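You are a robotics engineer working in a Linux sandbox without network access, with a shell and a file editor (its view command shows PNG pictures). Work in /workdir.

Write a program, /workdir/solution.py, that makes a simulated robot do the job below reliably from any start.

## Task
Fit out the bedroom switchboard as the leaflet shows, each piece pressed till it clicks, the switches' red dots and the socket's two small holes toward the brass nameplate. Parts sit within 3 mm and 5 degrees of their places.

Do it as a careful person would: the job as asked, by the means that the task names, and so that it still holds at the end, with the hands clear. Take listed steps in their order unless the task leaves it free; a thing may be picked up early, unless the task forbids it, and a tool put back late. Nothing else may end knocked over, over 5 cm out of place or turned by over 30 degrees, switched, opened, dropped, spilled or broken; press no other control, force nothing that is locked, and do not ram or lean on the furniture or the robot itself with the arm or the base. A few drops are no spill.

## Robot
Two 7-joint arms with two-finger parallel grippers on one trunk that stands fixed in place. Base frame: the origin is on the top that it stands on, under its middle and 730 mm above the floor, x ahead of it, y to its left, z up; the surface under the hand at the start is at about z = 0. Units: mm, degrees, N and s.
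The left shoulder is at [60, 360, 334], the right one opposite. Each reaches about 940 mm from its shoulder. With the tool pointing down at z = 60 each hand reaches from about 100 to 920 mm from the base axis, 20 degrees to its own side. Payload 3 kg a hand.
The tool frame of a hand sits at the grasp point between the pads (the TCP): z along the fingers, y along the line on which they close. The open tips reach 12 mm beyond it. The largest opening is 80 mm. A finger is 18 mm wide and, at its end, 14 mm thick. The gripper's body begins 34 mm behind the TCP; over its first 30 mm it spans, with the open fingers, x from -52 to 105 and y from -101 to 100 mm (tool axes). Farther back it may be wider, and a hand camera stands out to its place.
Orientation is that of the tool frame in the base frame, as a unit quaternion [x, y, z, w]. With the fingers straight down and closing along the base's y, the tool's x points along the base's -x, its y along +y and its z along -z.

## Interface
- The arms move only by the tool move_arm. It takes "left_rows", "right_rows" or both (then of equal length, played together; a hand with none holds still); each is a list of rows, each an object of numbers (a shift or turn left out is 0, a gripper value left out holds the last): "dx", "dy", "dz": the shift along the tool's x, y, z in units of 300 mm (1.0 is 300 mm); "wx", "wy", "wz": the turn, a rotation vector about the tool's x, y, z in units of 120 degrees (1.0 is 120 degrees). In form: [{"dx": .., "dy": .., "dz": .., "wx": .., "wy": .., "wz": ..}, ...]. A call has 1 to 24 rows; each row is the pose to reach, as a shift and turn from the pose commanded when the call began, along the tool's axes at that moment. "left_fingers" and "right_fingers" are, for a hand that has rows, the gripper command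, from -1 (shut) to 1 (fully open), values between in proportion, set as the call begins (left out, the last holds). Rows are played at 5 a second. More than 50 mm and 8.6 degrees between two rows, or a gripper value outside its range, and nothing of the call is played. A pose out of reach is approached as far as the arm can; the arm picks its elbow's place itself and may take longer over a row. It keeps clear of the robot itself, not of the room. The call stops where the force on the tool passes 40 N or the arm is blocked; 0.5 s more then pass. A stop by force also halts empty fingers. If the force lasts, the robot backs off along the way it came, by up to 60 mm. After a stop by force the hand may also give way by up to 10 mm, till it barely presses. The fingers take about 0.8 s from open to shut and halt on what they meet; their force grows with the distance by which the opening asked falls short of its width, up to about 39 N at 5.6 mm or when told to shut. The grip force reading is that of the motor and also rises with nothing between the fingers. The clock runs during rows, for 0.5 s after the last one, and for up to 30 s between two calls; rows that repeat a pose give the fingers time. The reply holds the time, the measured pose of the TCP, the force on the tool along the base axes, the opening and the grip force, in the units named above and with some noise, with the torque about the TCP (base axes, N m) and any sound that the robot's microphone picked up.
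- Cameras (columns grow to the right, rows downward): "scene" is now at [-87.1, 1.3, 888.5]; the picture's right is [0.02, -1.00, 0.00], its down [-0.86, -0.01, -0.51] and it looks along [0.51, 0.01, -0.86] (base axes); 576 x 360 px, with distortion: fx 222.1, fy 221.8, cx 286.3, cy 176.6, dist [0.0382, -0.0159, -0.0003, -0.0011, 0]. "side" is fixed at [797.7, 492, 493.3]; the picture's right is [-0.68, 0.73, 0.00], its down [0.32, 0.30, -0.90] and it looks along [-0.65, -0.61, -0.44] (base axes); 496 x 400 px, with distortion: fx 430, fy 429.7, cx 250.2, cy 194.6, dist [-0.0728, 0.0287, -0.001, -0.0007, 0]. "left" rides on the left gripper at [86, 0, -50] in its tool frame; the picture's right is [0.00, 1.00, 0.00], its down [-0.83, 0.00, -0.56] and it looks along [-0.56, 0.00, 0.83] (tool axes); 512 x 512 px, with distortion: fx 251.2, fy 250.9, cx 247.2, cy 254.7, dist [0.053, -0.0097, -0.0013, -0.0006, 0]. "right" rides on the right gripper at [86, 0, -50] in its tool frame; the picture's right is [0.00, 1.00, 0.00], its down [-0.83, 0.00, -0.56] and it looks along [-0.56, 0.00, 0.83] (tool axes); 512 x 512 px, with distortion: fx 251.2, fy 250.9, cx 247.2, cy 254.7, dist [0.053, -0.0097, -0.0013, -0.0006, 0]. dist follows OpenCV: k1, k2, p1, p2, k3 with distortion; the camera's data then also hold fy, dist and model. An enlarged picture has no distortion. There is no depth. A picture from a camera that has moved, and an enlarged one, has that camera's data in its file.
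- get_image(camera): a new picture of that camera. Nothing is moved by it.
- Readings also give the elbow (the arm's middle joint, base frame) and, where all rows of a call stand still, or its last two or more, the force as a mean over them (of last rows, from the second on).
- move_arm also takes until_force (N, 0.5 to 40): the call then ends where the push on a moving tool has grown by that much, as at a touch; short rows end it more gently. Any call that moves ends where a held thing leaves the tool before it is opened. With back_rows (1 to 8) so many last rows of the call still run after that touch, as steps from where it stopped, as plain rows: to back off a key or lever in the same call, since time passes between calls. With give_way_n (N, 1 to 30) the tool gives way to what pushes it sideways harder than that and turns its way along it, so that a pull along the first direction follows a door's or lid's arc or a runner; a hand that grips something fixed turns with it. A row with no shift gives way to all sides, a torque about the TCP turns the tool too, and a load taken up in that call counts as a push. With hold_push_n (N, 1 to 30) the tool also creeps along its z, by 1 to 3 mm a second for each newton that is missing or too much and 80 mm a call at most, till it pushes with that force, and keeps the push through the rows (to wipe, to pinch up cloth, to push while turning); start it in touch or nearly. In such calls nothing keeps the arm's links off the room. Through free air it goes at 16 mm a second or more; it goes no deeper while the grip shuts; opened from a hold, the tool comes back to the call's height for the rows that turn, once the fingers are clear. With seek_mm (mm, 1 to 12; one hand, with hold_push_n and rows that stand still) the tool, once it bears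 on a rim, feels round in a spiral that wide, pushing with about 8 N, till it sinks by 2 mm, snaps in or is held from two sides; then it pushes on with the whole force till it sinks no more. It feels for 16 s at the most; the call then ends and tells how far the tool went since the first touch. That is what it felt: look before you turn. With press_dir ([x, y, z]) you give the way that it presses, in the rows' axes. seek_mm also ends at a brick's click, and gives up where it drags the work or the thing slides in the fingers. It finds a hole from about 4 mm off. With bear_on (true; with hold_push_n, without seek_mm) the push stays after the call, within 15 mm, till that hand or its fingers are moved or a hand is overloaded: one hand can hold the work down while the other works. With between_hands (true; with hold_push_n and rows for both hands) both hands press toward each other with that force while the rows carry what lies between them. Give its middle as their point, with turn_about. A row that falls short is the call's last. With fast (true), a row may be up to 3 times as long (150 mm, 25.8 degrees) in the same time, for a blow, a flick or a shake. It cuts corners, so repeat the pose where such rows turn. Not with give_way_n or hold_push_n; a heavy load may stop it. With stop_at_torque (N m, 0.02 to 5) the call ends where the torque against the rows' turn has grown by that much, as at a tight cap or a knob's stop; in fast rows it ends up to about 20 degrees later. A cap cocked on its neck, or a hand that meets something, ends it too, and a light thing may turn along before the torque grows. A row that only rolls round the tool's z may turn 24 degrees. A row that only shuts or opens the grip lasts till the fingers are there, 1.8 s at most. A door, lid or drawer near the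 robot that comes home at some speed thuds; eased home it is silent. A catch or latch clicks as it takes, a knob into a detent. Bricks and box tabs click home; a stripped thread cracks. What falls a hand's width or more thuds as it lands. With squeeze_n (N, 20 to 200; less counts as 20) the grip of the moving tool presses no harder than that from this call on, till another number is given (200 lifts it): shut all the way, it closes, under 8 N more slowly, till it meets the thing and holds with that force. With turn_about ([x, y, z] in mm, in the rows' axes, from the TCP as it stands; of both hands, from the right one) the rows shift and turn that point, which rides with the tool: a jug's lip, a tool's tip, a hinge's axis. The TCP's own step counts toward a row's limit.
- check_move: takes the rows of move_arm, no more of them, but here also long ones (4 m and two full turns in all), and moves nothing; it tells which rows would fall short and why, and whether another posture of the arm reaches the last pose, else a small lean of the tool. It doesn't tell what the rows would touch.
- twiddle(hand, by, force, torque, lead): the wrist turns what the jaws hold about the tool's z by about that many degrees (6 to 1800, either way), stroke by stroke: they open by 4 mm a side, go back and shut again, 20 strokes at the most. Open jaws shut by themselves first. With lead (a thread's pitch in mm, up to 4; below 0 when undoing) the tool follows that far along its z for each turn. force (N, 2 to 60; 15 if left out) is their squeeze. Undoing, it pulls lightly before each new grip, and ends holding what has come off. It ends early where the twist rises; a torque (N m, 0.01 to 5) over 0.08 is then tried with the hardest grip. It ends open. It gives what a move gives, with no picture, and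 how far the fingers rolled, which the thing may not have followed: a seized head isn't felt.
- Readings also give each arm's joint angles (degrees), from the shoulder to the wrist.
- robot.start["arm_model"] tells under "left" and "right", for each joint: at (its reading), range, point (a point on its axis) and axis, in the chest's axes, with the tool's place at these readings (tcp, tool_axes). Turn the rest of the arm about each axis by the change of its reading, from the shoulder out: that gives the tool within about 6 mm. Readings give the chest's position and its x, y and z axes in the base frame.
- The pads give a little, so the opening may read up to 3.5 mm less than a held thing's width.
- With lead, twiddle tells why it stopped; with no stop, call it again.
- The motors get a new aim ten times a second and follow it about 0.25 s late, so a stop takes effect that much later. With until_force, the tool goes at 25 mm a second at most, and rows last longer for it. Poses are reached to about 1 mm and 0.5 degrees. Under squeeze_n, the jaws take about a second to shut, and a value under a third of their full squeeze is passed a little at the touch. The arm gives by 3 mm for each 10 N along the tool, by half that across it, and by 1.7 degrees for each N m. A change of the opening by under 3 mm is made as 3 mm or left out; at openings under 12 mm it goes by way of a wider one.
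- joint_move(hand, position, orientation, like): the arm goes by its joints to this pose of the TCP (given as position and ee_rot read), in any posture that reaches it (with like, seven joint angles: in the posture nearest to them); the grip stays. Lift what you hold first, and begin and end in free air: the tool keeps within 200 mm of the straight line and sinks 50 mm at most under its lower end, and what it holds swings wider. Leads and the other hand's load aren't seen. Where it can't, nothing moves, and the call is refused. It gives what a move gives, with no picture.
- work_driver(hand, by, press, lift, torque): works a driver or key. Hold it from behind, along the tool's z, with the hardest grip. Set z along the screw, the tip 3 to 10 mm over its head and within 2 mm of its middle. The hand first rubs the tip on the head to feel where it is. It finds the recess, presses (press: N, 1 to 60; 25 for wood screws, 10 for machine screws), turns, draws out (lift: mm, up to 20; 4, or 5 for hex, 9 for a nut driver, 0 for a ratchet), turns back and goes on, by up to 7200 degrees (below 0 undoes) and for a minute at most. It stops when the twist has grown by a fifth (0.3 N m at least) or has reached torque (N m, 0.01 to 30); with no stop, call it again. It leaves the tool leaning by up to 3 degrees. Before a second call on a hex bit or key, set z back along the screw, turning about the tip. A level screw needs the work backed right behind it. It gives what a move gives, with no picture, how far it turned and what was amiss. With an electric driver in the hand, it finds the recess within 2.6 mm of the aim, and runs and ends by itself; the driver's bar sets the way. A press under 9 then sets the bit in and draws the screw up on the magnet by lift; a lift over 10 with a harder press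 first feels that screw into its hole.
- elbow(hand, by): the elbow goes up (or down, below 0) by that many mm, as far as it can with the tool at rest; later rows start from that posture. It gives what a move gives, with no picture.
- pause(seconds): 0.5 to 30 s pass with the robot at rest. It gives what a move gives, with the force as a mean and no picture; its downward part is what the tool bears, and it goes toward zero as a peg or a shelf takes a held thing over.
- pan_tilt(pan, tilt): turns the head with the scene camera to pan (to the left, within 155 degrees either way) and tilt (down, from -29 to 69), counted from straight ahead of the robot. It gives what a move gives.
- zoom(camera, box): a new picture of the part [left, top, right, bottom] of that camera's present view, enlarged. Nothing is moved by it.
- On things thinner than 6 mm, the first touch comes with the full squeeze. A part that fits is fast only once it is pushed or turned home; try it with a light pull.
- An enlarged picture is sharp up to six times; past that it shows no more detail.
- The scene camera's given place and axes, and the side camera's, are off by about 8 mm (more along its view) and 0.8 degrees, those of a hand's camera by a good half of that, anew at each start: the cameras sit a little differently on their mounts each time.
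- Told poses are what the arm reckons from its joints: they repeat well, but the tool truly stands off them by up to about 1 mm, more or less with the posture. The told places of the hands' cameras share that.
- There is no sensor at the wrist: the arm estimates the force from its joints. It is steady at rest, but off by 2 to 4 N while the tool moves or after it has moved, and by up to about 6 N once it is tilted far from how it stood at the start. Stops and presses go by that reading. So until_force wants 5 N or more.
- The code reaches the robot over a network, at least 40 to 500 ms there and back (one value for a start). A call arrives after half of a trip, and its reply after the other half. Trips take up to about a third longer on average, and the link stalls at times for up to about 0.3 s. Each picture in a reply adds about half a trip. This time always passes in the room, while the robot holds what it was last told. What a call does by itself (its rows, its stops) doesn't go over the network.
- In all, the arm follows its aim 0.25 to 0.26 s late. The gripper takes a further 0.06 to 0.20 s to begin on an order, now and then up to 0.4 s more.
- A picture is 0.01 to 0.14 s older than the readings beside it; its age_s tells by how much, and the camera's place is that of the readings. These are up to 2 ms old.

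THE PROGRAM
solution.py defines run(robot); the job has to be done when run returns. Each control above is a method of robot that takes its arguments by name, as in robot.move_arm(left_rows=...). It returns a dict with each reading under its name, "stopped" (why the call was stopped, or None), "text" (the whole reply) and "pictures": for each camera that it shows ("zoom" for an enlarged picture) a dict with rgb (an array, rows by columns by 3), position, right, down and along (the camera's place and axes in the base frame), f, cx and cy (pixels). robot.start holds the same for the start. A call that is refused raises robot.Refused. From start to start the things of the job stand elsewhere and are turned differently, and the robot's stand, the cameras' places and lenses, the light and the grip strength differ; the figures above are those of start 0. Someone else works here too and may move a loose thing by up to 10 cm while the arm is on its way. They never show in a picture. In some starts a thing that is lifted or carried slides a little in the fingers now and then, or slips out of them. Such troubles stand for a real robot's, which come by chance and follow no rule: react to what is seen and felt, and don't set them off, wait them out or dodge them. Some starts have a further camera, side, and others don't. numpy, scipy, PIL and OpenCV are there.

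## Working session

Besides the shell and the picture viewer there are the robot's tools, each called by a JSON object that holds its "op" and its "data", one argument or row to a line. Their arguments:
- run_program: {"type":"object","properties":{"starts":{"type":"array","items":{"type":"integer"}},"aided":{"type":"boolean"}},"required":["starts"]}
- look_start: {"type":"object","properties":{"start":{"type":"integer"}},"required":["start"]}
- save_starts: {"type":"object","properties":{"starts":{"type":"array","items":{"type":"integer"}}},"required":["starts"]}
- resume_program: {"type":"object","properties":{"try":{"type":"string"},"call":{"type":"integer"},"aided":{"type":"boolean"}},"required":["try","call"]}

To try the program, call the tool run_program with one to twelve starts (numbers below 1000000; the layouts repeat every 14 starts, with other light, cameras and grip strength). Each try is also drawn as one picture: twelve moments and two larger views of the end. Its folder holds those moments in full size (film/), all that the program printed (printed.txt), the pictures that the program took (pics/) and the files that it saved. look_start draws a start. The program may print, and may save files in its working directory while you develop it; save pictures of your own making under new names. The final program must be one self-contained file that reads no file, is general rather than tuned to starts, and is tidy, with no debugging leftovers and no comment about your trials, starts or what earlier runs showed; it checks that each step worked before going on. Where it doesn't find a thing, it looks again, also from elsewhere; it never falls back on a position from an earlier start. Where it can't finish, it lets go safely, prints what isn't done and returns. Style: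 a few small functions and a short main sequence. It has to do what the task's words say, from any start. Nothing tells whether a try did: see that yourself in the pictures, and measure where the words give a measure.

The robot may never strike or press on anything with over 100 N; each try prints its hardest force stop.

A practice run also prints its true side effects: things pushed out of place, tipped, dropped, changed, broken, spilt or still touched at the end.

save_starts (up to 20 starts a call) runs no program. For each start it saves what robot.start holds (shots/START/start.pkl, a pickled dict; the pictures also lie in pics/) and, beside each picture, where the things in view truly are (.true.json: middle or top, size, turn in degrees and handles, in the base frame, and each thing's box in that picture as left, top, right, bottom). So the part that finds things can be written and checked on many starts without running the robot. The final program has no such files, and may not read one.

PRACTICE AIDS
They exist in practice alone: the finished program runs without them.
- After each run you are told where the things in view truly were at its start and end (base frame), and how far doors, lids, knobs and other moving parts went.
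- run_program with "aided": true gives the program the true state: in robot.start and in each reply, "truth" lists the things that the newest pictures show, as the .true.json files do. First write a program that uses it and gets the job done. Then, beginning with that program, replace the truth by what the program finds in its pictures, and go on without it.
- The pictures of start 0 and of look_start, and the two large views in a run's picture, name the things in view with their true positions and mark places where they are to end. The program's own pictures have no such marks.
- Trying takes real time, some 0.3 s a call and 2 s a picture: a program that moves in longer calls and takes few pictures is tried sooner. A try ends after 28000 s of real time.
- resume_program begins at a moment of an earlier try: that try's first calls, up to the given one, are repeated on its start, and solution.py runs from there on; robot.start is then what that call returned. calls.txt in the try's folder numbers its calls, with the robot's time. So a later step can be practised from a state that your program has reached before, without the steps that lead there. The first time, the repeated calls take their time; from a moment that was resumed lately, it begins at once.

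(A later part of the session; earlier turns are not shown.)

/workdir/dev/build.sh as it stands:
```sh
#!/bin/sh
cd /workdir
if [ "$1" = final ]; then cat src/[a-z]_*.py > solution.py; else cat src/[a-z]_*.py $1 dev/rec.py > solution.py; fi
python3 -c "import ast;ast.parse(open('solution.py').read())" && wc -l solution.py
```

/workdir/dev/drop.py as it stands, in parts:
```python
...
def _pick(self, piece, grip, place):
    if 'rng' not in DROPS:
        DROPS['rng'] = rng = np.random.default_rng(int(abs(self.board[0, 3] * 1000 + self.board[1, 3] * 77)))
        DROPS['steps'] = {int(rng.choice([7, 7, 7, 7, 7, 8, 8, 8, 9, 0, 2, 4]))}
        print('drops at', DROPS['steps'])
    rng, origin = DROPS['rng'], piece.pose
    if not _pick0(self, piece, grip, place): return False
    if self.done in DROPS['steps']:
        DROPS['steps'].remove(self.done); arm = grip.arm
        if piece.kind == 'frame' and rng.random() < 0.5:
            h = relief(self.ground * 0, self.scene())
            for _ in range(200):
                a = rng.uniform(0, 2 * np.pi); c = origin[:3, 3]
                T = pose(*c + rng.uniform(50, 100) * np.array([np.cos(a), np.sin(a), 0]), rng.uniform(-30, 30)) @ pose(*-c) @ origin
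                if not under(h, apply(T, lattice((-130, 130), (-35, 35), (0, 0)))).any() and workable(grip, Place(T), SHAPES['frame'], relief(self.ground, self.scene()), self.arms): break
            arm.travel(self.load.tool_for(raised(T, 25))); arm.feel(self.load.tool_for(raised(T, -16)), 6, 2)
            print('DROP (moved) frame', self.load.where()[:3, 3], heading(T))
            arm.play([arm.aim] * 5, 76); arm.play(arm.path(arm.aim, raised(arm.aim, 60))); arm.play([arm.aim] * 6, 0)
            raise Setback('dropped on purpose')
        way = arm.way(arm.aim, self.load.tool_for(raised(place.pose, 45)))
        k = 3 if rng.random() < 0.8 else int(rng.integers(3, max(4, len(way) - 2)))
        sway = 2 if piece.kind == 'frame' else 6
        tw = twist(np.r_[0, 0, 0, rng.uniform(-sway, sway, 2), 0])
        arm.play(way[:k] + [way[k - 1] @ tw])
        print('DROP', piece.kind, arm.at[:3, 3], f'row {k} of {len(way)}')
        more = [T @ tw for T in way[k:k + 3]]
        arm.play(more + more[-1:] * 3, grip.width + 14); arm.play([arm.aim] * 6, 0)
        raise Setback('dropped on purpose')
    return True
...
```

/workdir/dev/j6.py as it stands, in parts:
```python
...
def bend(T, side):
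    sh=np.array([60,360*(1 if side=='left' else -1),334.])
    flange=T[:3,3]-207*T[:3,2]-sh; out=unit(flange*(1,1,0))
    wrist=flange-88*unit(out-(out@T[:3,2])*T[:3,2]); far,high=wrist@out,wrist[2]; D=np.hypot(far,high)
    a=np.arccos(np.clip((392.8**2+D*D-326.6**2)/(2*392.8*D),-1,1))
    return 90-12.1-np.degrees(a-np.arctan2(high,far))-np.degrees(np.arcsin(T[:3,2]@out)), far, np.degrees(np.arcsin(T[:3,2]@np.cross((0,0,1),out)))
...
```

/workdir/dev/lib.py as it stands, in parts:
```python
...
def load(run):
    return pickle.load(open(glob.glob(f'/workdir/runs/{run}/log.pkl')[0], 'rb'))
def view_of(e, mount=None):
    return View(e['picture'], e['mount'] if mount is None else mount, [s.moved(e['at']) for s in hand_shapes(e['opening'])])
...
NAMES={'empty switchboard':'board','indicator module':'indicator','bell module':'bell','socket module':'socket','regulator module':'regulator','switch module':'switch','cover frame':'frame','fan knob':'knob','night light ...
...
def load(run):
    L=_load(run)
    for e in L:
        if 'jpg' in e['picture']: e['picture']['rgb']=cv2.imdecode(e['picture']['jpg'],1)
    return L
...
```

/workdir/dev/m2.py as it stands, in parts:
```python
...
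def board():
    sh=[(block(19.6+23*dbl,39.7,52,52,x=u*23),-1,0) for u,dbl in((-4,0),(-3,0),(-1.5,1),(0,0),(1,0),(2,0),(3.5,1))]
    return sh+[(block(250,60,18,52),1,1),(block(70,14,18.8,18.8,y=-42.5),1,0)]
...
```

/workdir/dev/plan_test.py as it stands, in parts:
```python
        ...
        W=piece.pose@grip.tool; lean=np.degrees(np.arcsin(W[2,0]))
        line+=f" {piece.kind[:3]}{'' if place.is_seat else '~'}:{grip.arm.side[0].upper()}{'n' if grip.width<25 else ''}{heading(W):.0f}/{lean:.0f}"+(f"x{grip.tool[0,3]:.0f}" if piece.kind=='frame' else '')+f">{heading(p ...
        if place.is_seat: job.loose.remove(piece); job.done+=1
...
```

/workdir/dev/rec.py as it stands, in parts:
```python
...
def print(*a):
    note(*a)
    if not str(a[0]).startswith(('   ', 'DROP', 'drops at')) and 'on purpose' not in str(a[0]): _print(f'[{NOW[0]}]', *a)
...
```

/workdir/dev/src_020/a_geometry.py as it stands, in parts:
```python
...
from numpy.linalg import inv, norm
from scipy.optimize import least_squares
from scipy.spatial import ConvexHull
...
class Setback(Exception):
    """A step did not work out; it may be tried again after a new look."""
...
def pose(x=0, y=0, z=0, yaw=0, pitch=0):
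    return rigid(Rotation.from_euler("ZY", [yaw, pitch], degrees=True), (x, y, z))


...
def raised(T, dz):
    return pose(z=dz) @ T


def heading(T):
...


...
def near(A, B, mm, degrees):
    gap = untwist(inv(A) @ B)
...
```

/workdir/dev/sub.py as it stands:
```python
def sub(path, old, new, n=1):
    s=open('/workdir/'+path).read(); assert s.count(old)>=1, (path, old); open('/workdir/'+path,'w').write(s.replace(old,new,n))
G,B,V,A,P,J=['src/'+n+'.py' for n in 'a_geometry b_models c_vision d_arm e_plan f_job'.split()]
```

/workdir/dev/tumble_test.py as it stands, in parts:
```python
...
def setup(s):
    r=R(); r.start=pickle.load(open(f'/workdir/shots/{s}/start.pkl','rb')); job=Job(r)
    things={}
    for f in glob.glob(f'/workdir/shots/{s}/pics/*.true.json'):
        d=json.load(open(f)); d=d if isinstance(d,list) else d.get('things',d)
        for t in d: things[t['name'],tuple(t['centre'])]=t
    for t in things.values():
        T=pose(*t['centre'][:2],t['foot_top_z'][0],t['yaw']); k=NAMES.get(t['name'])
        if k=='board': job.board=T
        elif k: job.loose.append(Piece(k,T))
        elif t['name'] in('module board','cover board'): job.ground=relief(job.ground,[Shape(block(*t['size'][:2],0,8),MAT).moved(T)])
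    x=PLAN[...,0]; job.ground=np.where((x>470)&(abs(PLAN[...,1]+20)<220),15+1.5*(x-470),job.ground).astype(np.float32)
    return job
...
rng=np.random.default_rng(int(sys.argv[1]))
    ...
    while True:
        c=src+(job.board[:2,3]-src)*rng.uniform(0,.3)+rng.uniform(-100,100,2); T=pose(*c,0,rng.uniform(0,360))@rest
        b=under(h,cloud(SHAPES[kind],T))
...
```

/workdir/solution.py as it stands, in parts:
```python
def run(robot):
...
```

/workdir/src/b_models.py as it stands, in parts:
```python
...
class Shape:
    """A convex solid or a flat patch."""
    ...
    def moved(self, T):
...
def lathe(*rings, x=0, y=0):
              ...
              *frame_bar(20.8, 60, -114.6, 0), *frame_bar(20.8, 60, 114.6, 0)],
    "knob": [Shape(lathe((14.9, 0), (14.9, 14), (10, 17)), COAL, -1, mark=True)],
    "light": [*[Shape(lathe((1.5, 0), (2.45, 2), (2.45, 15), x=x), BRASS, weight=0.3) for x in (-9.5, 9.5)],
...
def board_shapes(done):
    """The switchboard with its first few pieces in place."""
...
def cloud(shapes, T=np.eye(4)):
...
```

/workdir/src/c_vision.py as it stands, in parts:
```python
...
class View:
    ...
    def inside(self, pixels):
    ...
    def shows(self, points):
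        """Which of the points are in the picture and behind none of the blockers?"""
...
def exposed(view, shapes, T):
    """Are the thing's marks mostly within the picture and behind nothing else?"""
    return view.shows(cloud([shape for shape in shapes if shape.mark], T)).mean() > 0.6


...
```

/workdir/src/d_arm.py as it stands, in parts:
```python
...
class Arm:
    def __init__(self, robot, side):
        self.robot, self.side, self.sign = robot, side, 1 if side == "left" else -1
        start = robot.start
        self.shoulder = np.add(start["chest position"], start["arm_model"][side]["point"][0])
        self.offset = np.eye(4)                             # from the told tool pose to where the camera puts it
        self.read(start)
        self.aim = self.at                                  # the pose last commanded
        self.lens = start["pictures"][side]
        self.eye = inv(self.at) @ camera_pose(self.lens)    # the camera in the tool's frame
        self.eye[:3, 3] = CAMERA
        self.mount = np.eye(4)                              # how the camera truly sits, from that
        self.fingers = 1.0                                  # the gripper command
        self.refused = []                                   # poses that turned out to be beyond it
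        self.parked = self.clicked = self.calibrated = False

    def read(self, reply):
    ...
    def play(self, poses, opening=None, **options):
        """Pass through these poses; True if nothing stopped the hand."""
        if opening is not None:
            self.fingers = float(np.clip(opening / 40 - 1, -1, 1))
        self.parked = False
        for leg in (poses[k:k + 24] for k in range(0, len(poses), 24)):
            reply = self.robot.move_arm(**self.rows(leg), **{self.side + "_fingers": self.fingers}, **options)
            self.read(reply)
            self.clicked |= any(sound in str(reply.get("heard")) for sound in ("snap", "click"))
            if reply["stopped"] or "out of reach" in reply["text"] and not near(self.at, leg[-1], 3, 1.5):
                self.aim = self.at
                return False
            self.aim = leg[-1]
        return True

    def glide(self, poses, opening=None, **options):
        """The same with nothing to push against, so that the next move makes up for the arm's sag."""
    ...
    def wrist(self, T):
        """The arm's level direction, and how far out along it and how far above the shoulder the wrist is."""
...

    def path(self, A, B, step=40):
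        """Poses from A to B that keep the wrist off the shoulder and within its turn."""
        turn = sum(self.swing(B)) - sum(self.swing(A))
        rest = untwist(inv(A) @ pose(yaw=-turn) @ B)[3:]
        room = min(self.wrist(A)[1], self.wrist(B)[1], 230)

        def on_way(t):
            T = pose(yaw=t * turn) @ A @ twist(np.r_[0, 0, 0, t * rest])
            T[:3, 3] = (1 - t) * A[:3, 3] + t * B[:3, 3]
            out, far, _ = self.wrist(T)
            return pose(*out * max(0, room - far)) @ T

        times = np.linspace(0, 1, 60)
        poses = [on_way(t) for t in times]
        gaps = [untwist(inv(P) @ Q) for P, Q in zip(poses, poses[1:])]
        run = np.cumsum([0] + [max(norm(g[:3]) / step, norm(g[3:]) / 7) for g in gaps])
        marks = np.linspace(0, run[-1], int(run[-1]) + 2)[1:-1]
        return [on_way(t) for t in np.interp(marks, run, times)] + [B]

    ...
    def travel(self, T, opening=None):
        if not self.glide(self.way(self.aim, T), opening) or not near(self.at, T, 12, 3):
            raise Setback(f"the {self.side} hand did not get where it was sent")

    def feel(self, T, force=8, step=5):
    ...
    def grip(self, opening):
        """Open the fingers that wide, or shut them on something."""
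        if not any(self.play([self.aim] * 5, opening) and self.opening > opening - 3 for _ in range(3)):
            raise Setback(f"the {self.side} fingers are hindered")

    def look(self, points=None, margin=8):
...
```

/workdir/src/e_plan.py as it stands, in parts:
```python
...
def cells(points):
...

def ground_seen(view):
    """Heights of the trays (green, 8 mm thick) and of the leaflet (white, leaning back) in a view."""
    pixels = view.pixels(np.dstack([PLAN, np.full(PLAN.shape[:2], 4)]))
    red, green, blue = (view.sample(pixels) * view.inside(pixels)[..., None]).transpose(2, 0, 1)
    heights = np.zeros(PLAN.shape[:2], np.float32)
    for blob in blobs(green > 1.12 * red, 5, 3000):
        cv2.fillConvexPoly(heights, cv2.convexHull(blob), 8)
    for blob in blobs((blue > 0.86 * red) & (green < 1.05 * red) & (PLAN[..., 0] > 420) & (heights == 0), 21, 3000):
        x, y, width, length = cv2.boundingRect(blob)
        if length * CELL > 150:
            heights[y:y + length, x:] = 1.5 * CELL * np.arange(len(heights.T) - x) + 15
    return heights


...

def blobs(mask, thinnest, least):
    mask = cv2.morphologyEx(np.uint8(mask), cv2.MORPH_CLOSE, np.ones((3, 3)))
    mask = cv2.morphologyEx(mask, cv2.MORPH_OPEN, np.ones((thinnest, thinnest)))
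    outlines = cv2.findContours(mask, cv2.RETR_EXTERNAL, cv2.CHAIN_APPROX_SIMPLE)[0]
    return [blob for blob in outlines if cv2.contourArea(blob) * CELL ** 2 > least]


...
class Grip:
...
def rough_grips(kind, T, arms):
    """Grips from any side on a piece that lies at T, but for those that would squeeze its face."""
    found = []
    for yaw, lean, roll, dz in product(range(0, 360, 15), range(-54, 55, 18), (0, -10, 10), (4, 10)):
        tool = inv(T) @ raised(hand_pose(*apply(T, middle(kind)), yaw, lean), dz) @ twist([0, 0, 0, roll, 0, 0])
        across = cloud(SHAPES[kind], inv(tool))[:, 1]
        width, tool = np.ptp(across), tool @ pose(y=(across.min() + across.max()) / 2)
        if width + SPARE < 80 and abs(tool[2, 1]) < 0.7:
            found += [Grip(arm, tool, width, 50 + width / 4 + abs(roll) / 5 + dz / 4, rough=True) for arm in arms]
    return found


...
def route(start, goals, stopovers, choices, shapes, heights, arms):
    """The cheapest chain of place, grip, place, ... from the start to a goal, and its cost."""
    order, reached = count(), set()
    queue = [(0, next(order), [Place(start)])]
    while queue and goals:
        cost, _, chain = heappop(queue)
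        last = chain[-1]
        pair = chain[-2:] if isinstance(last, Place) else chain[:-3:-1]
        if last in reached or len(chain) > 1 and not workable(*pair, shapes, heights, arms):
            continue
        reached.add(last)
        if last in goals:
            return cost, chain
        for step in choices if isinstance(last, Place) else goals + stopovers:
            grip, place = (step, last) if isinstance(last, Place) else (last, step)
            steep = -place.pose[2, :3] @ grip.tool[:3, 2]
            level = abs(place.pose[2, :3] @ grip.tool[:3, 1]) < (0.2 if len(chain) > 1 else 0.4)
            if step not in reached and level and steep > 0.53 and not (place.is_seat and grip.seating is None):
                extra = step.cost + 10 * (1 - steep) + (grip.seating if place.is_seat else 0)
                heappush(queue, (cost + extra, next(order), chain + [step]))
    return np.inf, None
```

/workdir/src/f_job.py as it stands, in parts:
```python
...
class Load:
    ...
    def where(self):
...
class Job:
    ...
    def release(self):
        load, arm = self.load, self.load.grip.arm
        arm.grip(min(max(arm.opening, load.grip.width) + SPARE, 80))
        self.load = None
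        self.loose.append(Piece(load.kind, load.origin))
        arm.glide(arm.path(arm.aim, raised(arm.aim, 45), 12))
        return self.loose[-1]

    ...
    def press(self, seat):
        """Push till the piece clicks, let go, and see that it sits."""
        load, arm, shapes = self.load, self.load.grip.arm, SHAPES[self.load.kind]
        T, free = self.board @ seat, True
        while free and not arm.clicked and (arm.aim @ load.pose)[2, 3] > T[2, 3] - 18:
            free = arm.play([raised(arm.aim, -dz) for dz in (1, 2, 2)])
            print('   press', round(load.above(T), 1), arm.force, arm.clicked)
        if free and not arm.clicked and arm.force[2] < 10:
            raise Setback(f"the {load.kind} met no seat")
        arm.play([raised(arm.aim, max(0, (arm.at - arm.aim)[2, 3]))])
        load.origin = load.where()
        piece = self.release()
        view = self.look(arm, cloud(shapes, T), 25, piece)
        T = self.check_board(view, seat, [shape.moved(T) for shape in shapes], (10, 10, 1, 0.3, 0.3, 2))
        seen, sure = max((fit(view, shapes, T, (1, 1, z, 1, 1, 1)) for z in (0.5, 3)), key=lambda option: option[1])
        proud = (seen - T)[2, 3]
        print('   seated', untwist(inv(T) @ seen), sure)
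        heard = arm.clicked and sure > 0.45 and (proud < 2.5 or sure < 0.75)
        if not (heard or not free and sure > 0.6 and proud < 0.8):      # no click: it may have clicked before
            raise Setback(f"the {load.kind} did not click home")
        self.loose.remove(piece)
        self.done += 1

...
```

View /workdir/pics/a.png

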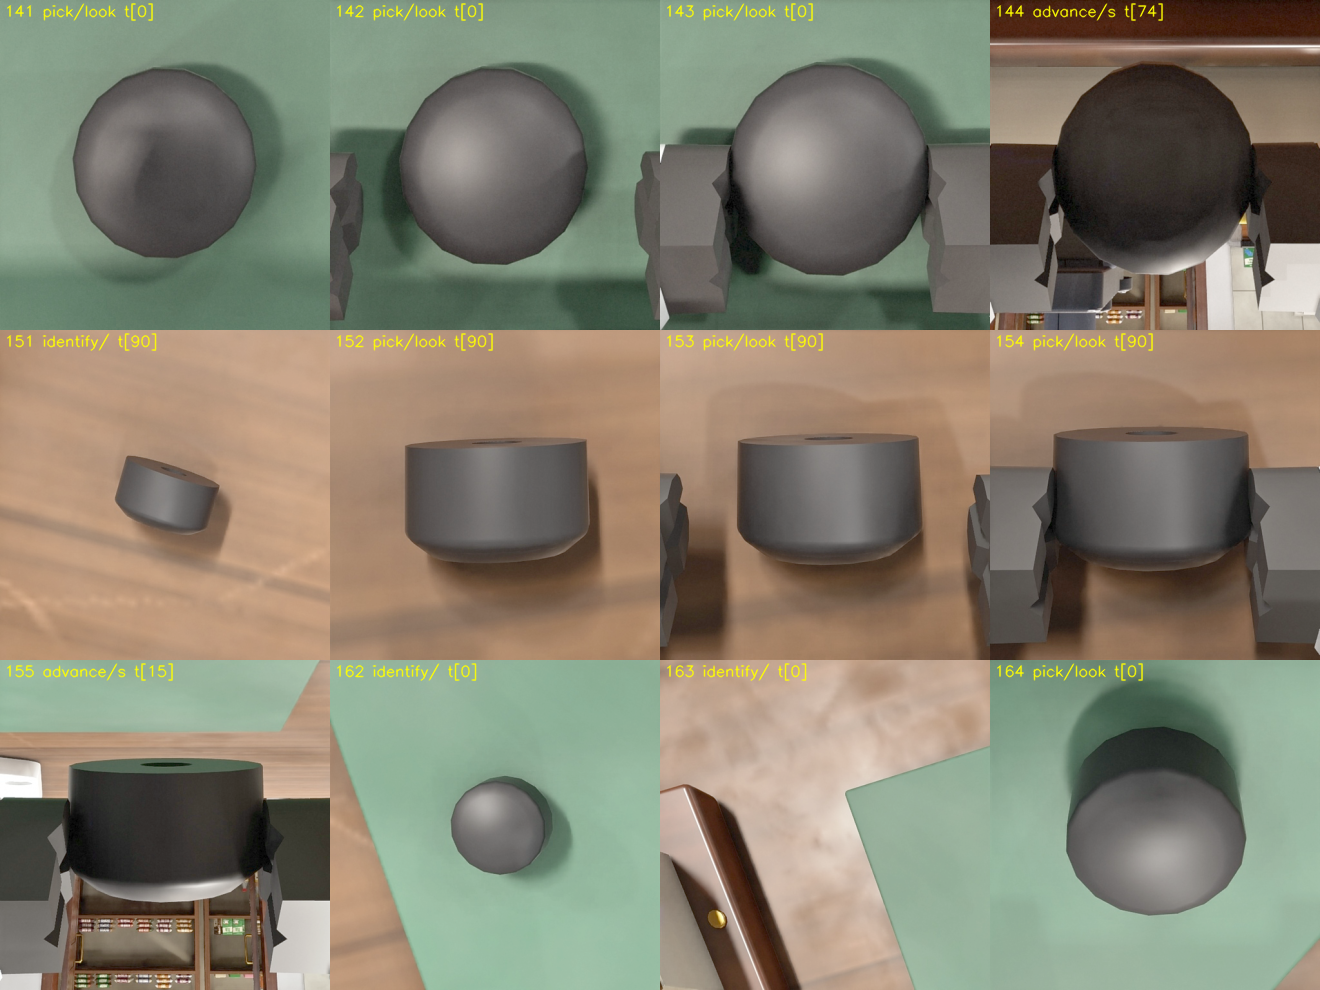

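```bash
cd /workdir; cat > /tmp/e3.py <<'EOF'
exec(open('/workdir/dev/sub.py').read())
sub(G, "from scipy.optimize", "from scipy.ndimage import median_filter\nfrom scipy.optimize")
sub(B, '''COAL, -1, mark=True)],''', '''COAL, -1, mark=True), Shape(lathe((4.1, 0)), BLACK, -1)],''')
sub(V, '''    """Are the thing's marks mostly within the picture and behind nothing else?"""
    return view.shows(cloud([shape for shape in shapes if shape.mark], T)).mean() > 0.6
''', '''    """Is the thing within the picture, its marks mostly behind nothing else?"""
    marks = cloud([shape for shape in shapes if shape.mark], T)
    return view.inside(view.pixels(cloud(shapes, T))).mean() > 0.9 and view.shows(marks).mean() > 0.6
''')
sub(A, '''            self.clicked |= any(sound in str(reply.get("heard")) for sound in ("snap", "click"))
''', '''            heard = str(reply.get("heard"))
            self.clicked = (self.clicked or "snap" in heard or "click" in heard) and "pop" not in heard
''')
sub(A, '''    def path(self''', '''    def bend(self, T):
        """The angle between forearm and fingers; with a nearly straight wrist the arm shakes as it presses."""
        out, far, high = self.wrist(T)
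        span = np.hypot(far, high)
        fold = np.arccos(min(1, (FOREARM ** 2 + span ** 2 - UPPER_ARM ** 2) / (2 * FOREARM * span)))
        return 78 - np.degrees(fold - np.arctan2(high, far) + np.arcsin(T[:3, 2] @ out))

    def path(self''')
sub(A, '''PLAIN = ''', '''UPPER_ARM, FOREARM = 327, 393           # from joint to joint
PLAIN = ''')
old = open('/workdir/'+P).read()
a, b = old.index('def ground_seen('), old.index('def blobs(')
old = old[:a] + '''def from_above(view):
    """The red, green and blue tones of the map's cells, zero where the view doesn't show them."""
    image = view.image.copy()
    for shape in view.blockers:
        corners = cv2.convexHull(np.int32(view.pixels(shape.points)))
        cv2.polylines(cv2.fillConvexPoly(image, corners, 0), [corners], True, 0, 5)
    pixels = view.pixels(np.dstack([PLAN, np.full(PLAN.shape[:2], 8)]))
    return cv2.remap(image, np.float32(pixels), None, cv2.INTER_NEAREST).transpose(2, 0, 1)


def ground_seen(view):
    """Heights of the trays (green, 8 mm thick) and of the leaflet (white, leaning back) in a view."""
    red, green, blue = from_above(view)
    heights, paper = np.zeros(red.shape, np.float32), np.zeros(red.shape, np.uint8)
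    for blob in blobs(green > 1.12 * red, 5, 3000):
        cv2.fillConvexPoly(heights, cv2.convexHull(blob), 8)
    white = (blue > 0.86 * red) & (green < 1.05 * red) & (PLAN[..., 0] > 420) & (heights == 0)
    cv2.drawContours(paper, blobs(white, 3, 3000), -1, 1, -1)
    foot = median_filter(np.where(paper.any(1), paper.argmax(1), len(paper.T)), 71)
    behind = CELL * (np.arange(len(paper.T)) - foot[:, None])
    return np.float32(np.where(behind >= 0, 10 + 1.5 * behind, heights))


def strays(view, ground):
    """The outlines (base frame) of colourless patches on the table and trays that no known thing accounts for."""
    red, green, _ = from_above(view)
    hue = (green - red) / (green + red + 0.02)
    table = (abs(PLAN - (370, 0)) < (290, 560)).all(2) & (norm(abs(PLAN) - (40, 360), axis=2) > 100)
    table &= (red > 0) & (cv2.dilate(ground, np.ones((5, 5))) <= 8)
    plain = abs(hue - np.median(hue[table & (hue < -0.03)]) - 0.09) < 0.045     # halfway from the wood to the mats
    found = blobs(plain & table, 5, 150)
    return [np.c_[PLAN[0, 0] + CELL * blob[:, 0], np.full(len(blob), 8)] for blob in found]


''' + old[b:]
open('/workdir/'+P,'w').write(old)
sub(P, '''                extra = step.cost + 10 * (1 - steep) + (grip.seating if place.is_seat else 0)
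''', '''                extra = step.cost + 10 * (1 - steep)
                if place.is_seat:
                    extra += grip.seating + max(0, 17 - grip.arm.bend(place.pose @ grip.tool)) ** 2 / 4
''')
sub(J, '''        arm.play([raised(arm.aim, max(0, (arm.at - arm.aim)[2, 3]))])
        load.origin = load.where()
''', '''        arm.play([raised(arm.aim, max(0, (arm.at - arm.aim)[2, 3]))], load.grip.width + SPARE)
        load.origin = load.where()
        self.board = pose(*(load.origin - T)[:2, 3]) @ self.board       # it may have been dragged along
        T = self.board @ seat
''')
sub(J, '''        arm.grip(min(max(arm.opening, load.grip.width) + SPARE, 80))
''', '''        arm.grip(load.grip.width + SPARE)
''')
sub('dev/plan_test.py', '''+f">{heading(place.pose@grip.tool):.0f}"''', '''+(f">b{grip.arm.bend(place.pose@grip.tool):.0f}" if place.is_seat else '')''')
sub('dev/plan_test.py', "{heading(W):.0f}/{lean:.0f}", "{lean+0.01:.0f}")
EOF
python3 /tmp/e3.py; cat > dev/ground_test.py <<'EOF'
exec(open('/workdir/dev/lib.py').read())
ims=[];lab=[]
for r,a,b in eval(sys.argv[1]):
    L=load(r); g=None; S=[]; top=None
    for i in range(a,b+1):
        e=L[i]
        if 'lookout' not in e['why']: continue
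        v=view_of(e)
        for t in e['truth']:
            k=NAMES.get(t['name'])
            if k and t['tilt']<3: v.blockers+=[s.moved(pose(*t['centre'][:2],t['foot_top_z'][0],t['yaw'])) for s in (board_shapes(7) if k=='board' else SHAPES[k])]
        h=ground_seen(v); g=h if g is None else np.maximum(g,h); S.append(strays(v,g))
        A=from_above(v).transpose(1,2,0)**2; top=A if top is None else np.where(top.any(2,keepdims=True),top,A)
    im=np.ascontiguousarray(np.uint8(top*255))
    for lev,c in ((8,(255,0,255)),(100,(0,255,255)),(4,(255,255,0))): cv2.drawContours(im,cv2.findContours(np.uint8(g>lev),cv2.RETR_LIST,1)[0],-1,c,1)
    for s in S:
        for p in s: cv2.polylines(im,[cells(p)],True,(255,0,0),1)
    print(r,[len(s) for s in S]); ims.append(im[100:700,60:420])
Image.fromarray(np.hstack(ims)).save('/workdir/pics/a.png')
EOF
python3 dev/ground_test.py "[('021_start44',113,137),('021_start53',96,125),('021_start54',120,151),('021_start47',50,87)]"; python3 dev/plan_test.py
```

```text
021_start44 [2, 2, 0, 2, 2, 0, 2, 3, 0, 1, 0, 2]
021_start53 [0, 3, 1, 1, 3, 4, 0, 1, 3, 1, 0, 2]
021_start54 [3, 3, 1, 2, 3, 2, 2, 1, 0, 2, 0, 3]
021_start47 [2, 2, 0, 2, 2, 3, 2, 2, 2, 0, 0, 1]
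0 n=10: soc:R8>b20 reg:L0>b26 ind:L8>b23 bel~:R0 bel:L0>b21 swi:L8>b25 swi~:R0 swi:L0>b19 swi~:Rn-15 swi:L0>b23 fra:L0x28>b17 kno:R30>b47 lig:R8>b18 2s
1 n=10: soc:R0>b17 reg:R8>b19 ind:R-7>b33 bel~:Rn-30 bel:L8>b22 swi:R0>b20 swi~:Rn15 swi:R-7>b26 swi~:Ln45 swi:L8>b24 fra:R0x28>b16 kno:L0>b18 lig:R0>b20 2s
2 n=10: soc:R0>b17 reg:R8>b19 ind:R0>b22 bel~:Rn-30 bel:L8>b23 swi:R0>b20 swi~:Rn-15 swi:L8>b21 swi~:Ln45 swi:L8>b25 fra:L8x-27>b19 kno:L0>b19 lig:R0>b20 2s
3 n=10: soc:R8>b19 reg:L8>b37 ind:L-7>b22 bel~:R0 bel:L0>b21 swi:L8>b24 swi~:R0 swi:L0>b19 swi~:Rn-22 swi:L0>b23 fra:L0x28>b21 kno:R23>b37 lig:R8>b19 3s
4 n=10: soc:R8>b21 reg:L8>b28 ind:L8>b22 bel~:Rn-7 bel:L0>b20 swi:L8>b23 swi~:R0 swi:L0>b18 swi~:Rn-30 swi:L0>b22 fra:L8x-27>b26 kno:R30>b47 lig:R8>b18 2s
5 n=10: soc:R8>b19 reg:L8>b38 ind:L8>b23 bel~:R0 bel:L0>b21 swi:L8>b25 swi~:R0 swi:L0>b19 swi~:Ln45 swi:L0>b23 fra:L0x28>b17 kno:R30>b46 lig:R8>b18 3s
6 n=10: soc:R8>b16 reg:L0>b31 ind:L8>b27 bel:L23>b59 swi:L0>b17 swi:L8>b12 swi~:L45 swi:L0>b28 fra:R23x5>b31 kno:R30>b43 lig:R8>b18 2s
7 n=10: soc:R8>b19 reg:L0>b27 ind:L8>b23 bel~:R0 bel:L0>b21 swi:L8>b25 swi~:R0 swi:L0>b19 swi~:Rn-15 swi:L0>b23 fra:L0x28>b22 kno:R30>b46 lig:R8>b19 3s
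8 n=10: soc:R8>b20 reg:L15>b48 ind:L8>b22 bel~:Rn-15 bel:L0>b20 swi:L8>b24 swi~:R0 swi:L0>b19 swi~:Rn-30 swi:L0>b22 fra:L0x-28>b16 kno:R30>b47 lig:R8>b19 2s
9 n=10: soc:R8>b21 reg:L0>b25 ind:L8>b22 bel~:R0 bel:L0>b20 swi:L8>b23 swi~:R0 swi:L0>b18 swi~:Rn-15 swi:L0>b22 fra:L0x28>b16 kno:R30>b47 lig:R8>b18 3s
10 n=10: soc:R-7>b19 reg:R8>b17 ind:R0>b19 bel~:Ln45 bel:L0>b16 swi:R0>b17 swi~:R0 swi:R8>b22 swi~:Ln53 swi:L0>b18 fra:L8x-27>b23 kno:L0>b22 lig:R0>b17 2s
11 n=10: soc:R8>b21 reg:L15>b33 ind:L8>b22 bel~:Rn-15 bel:L0>b20 swi:L8>b23 swi~:R0 swi:L0>b18 swi~:Rn-30 swi:L0>b22 fra:L8x27>b26 kno:R30>b48 lig:R8>b18 2s
12 n=10: soc:R0>b17 reg:R8>b19 ind:R0>b22 bel~:Rn-30 bel:L8>b24 swi:R0>b20 swi~:Rn-7 swi:L8>b22 swi~:Ln45 swi:L8>b25 fra:L8x-27>b20 kno:L-7>b31 lig:R0>b20 2s
13 n=10: soc:R0>b17 reg:R8>b20 ind:R-7>b34 bel~:Rn-30 bel:L8>b23 swi:R0>b20 swi~:Rn-15 swi:L8>b21 swi~:Ln45 swi:L8>b24 fra:L8x-27>b19 kno:L0>b19 lig:R0>b20 2s
```

View /workdir/pics/a.png

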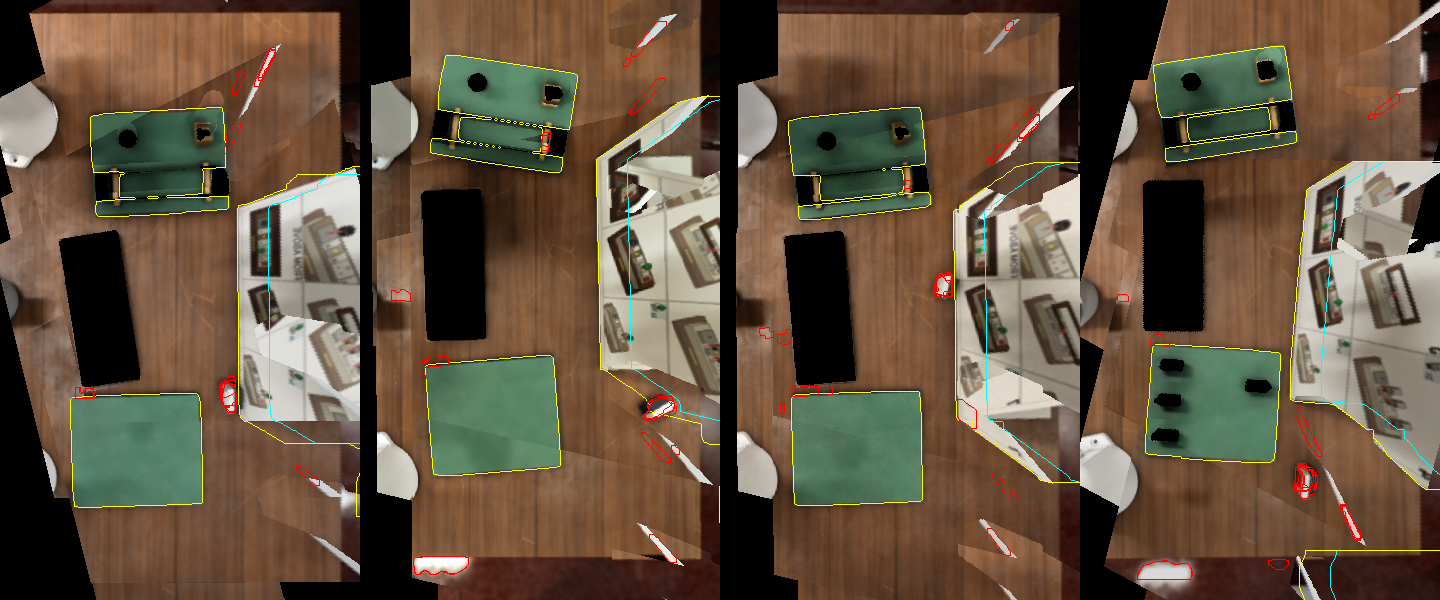

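```bash
cd /workdir; cat > /tmp/e4.py <<'EOF'
exec(open('/workdir/dev/sub.py').read())
old = open('/workdir/'+P).read()
a, b = old.index('def ground_seen('), old.index('def blobs(')
old = old[:a] + '''def leaflet_edge(red, green, blue):
    """For each row of the map, the x from which on the white leaflet covers the table."""
    white = (blue > 0.86 * red) & (green < 1.05 * red) & (PLAN[..., 0] > 420)
    paper = cv2.drawContours(np.zeros(red.shape, np.uint8), blobs(white, 3, 3000), -1, 1, -1)
    return median_filter(np.where(paper, PLAN[..., 0], 2000).min(1), 71)[:, None]


def ground_seen(view):
    """Heights of the trays (green, 8 mm thick) and of the leaflet (leaning back from its foot) in a view."""
    red, green, blue = from_above(view)
    heights, edge = np.zeros(red.shape, np.float32), leaflet_edge(red, green, blue)
    for blob in blobs(green > 1.12 * red, 5, 3000):
        cv2.fillConvexPoly(heights, cv2.convexHull(blob), 8)
    leaflet = (PLAN[..., 0] >= edge) & (edge < np.sort(edge, 0)[35] + 45)
    return np.float32(np.where(leaflet, 10 + 1.5 * (PLAN[..., 0] - edge), heights))


def strays(view, ground):
    """The outlines (base frame) of colourless patches on the table and trays that no known thing accounts for."""
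    red, green, blue = from_above(view)
    hue = (green - red) / (green + red + 0.02)
    table = (abs(PLAN - (370, 0)) < (290, 560)).all(2) & (norm(abs(PLAN) - (40, 360), axis=2) > 100)
    table &= (red > 0) & (ground <= 8) & (PLAN[..., 0] < leaflet_edge(red, green, blue) - 4)
    plain = abs(hue - np.median(hue[table & (hue < -0.03)]) - 0.09) < 0.045     # halfway from the wood to the mats
    found = blobs(plain & table, 5, 150)
    return [np.c_[PLAN[0, 0] + CELL * blob[:, 0], np.full(len(blob), 8)] for blob in found]


''' + old[b:]
open('/workdir/'+P,'w').write(old)
sub(P, "[corners], True, 0, 5)", "[corners], True, 0, 21 if shape in view.hand else 5)")
sub(J, '''        arm.play([raised(arm.aim, max(0, (arm.at - arm.aim)[2, 3]))], load.grip.width + SPARE)
''', '')
sub(J, '''        arm.grip(load.grip.width + SPARE)
''', '''        arm.grip(min(max(arm.opening, load.grip.width) + SPARE, 80))
''')
sub(A, '''        """Open the fingers that wide, or shut them on something."""
        if not any(self.play([self.aim] * 5, opening) and self.opening > opening - 3 for _ in range(3)):
            raise Setback(f"the {self.side} fingers are hindered")
''', '''        """Stop pressing down, and open the fingers that wide or shut them on something."""
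        for _ in range(3):
            eased = raised(self.aim, max(0, (self.at - self.aim)[2, 3]))
            if self.play([eased] * 5, opening) and self.opening > opening - 3:
                return
        raise Setback(f"the {self.side} fingers are hindered")
''')
sub(A, '''        if not self.glide(self.way(self.aim, T), opening) or not near(self.at, T, 12, 3):
            raise Setback(f"the {self.side} hand did not get where it was sent")
''', '''        if not self.glide(self.way(self.aim, T), opening) or not near(self.at, T, 12, 3):
            raise Setback(f"the {self.side} hand did not arrive ({self.stopped or 'out of reach'})")
''')
sub(A, '''            heard = str(reply.get("heard"))
''', '''            self.stopped, heard = reply["stopped"], str(reply.get("heard"))
''')
sub(A, '''            if reply["stopped"] or "out''', '''            if self.stopped or "out''')
sub(A, '''        self.parked = self.clicked''', '''        self.stopped = None                                 # why its last move was stopped
        self.parked = self.clicked''')
EOF
python3 /tmp/e4.py; python3 dev/ground_test.py "[('021_start44',113,137),('021_start53',96,125),('021_start48',0,22),('021_start51',0,22)]"
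```

```text
021_start44 [1, 2, 0, 1, 2, 0, 1, 1, 0, 1, 0, 1]
021_start53 [0, 3, 1, 0, 2, 4, 0, 1, 1, 1, 0, 0]
021_start48 [0, 0, 0, 2, 1]
021_start51 [0, 0, 0, 2, 0]
```

View /workdir/pics/a.png

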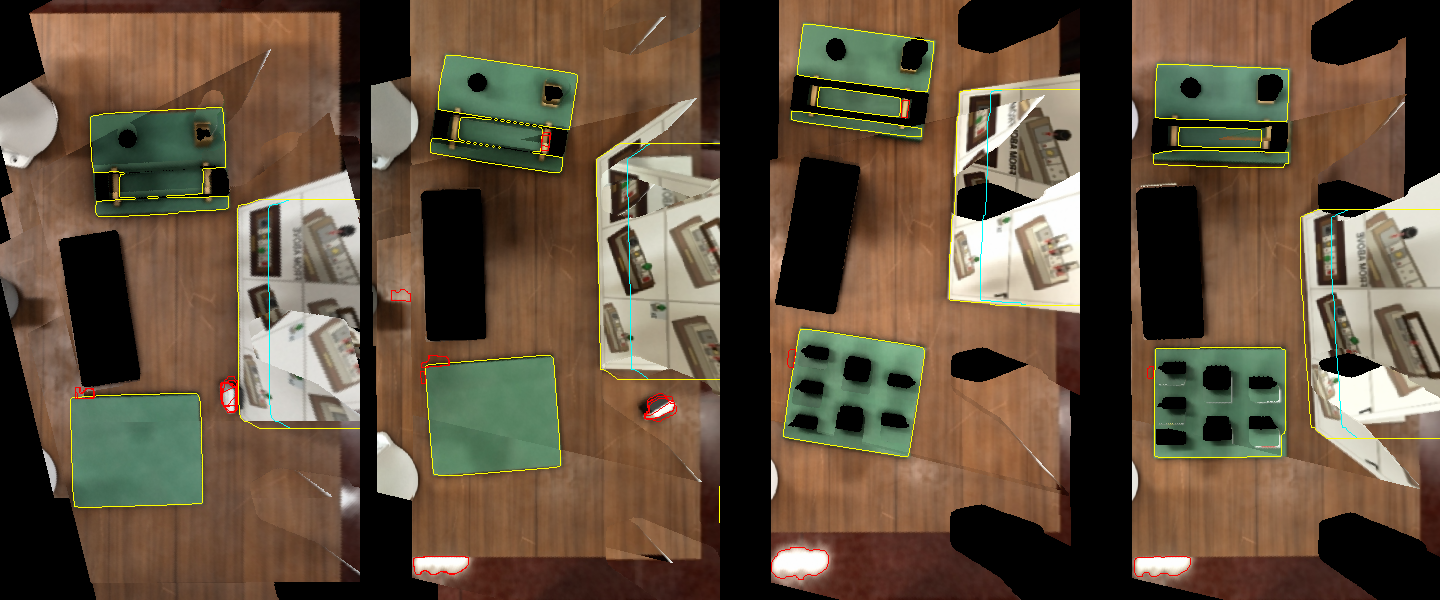

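```bash
cd /workdir; python3 - <<'EOF'
s=open('dev/tumble_test.py').read()
s=s.replace("15+1.5*(x-470)","10+1.5*(x-495)").replace("(x>470)","(x>495)")
s=s.replace("c=src+(job.board[:2,3]-src)*rng.uniform(0,.3)+rng.uniform(-100,100,2);","c=np.array([rng.uniform(462,482),rng.uniform(-220,190)] if n%3 else [rng.uniform(450,640),rng.choice([-1,1])*rng.uniform(240,480)]);")
open('dev/tumble_far.py','w').write(s)
EOF
timeout 500 python3 dev/tumble_far.py 1 21 "[0,1,2,4,5,6,9]" | cut -c1-190
```

```text
L6 switch tilt 84 at [477. 468.] yaw 112: [L45 47>-30 t8] [L45 -0>-0 SEAT] 3s
L12 indicator tilt 180 at [470.   5.] yaw 10: [L45 -15>45 t120] [L45 2>2 t84] [L45 47>-30 t7] [R45 -0>-0 SEAT] 8s
L11 light tilt 101 at [473. -85.] yaw -76: FAIL(no hand can get at the light) 0s
L1 indicator tilt 0 at [ 500. -307.] yaw 175: ROUGH [R45 -0>-0 t0] [R45 -0>-0 SEAT] 0s
L10 socket tilt 84 at [ 468. -154.] yaw -11: [L45 -14>-14 t84] [L45 54>-30 t0] [L45 7>7 SEAT] 6s
L5 switch tilt 171 at [479. -11.] yaw 4: [R45 -22>45 t112] [R45 2>2 t84] [R45 47>-30 t8] [L45 7>7 SEAT] 13s
L1 light tilt 101 at [478. 404.] yaw -77: [L24 49>-37 t15] [R36 -0>-0 SEAT] 4s
L11 light tilt 88 at [ 471. -108.] yaw 3: FAIL(no hand can get at the light) 0s
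L11 switch tilt 171 at [475. 110.] yaw 167: [L45 -7>-7 t171] [L22 51>-38 t82] [R22 -28>52 t0] [L45 -0>-0 SEAT] 13s
L10 light tilt 88 at [ 542. -341.] yaw -148: [R36 43>-45 SEAT] 1s
L12 light tilt 88 at [466. -58.] yaw 2: FAIL(no hand can get at the light) 0s
L8 regulator tilt 80 at [464.  40.] yaw 137: [L45 50>-30 t0] [L45 -0>-0 SEAT] 5s
L5 socket tilt 80 at [ 574. -448.] yaw -132: [R45 50>-30 t0] [L45 -0>-0 SEAT] 4s
L6 socket tilt 84 at [ 463. -114.] yaw -85: ROUGH [L60 18>18 t84] [L45 -31>52 t0] [L45 -0>-0 SEAT] 4s
L2 switch tilt 84 at [468. -91.] yaw 113: FAIL(no hand can get at the switch) 0s
L1 light tilt 101 at [635. 430.] yaw -87: [L24 49>-30 t23] [L24 -4>52 t45] [R24 49>-37 t15] [R36 -0>-0 SEAT] 12s
L10 switch tilt 80 at [480.  63.] yaw -180: FAIL(no hand can get at the switch) 0s
L7 socket tilt 0 at [ 466. -166.] yaw -178: [R45 7>7 SEAT] 0s
L6 regulator tilt 84 at [506. 366.] yaw 54: [L45 54>-30 t0] [L45 -0>-0 SEAT] 5s
L10 socket tilt 84 at [464.  81.] yaw 68: ROUGH [L55 -18>-18 t84] [L45 54>-30 t0] [L45 7>7 SEAT] 4s
L12 indicator tilt 84 at [468. -58.] yaw -21: ROUGH [L46 -18>-18 t84] [L45 2>2 t84] [L45 47>-30 t7] [R45 -0>-0 SEAT] 4s
```

```bash
cd /workdir; python3 - <<'EOF'
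exec(open('/workdir/dev/sub.py').read())
sub(P, '''    """Grips from any side on a piece that lies at T, but for those that would squeeze its face."""''', '''    """Grips from any side on a piece that lies at T; those that would squeeze its face come last."""''')
sub(P, '''        if width + SPARE < 80 and abs(tool[2, 1]) < 0.7:
            found += [Grip(arm, tool, width, 50 + width / 4 + abs(roll) / 5 + dz / 4, rough=True) for arm in arms]
''', '''        cost = 50 + (width + abs(roll) + dz) / 4 + 30 * tool[2, 1] ** 2
        found += [Grip(arm, tool, width, cost, rough=True) for arm in arms if width + SPARE < 80]
''')
sub('dev/drop.py', "[7, 7, 7, 7, 7, 8, 8, 8, 9, 0, 2, 4]", "[7, 7, 7, 7, 7, 8, 9, 9, 9, 1, 3, 6]")
sub('dev/drop.py', "rng.random() < 0.5", "rng.random() < 0.2")
sub('dev/drop.py', "k = 3 if rng.random() < 0.8", "k = 4 if rng.random() < 0.8")
EOF
cp -r src dev/src_026; dev/build.sh dev/drop.py
```

```text
1422 solution.py
```

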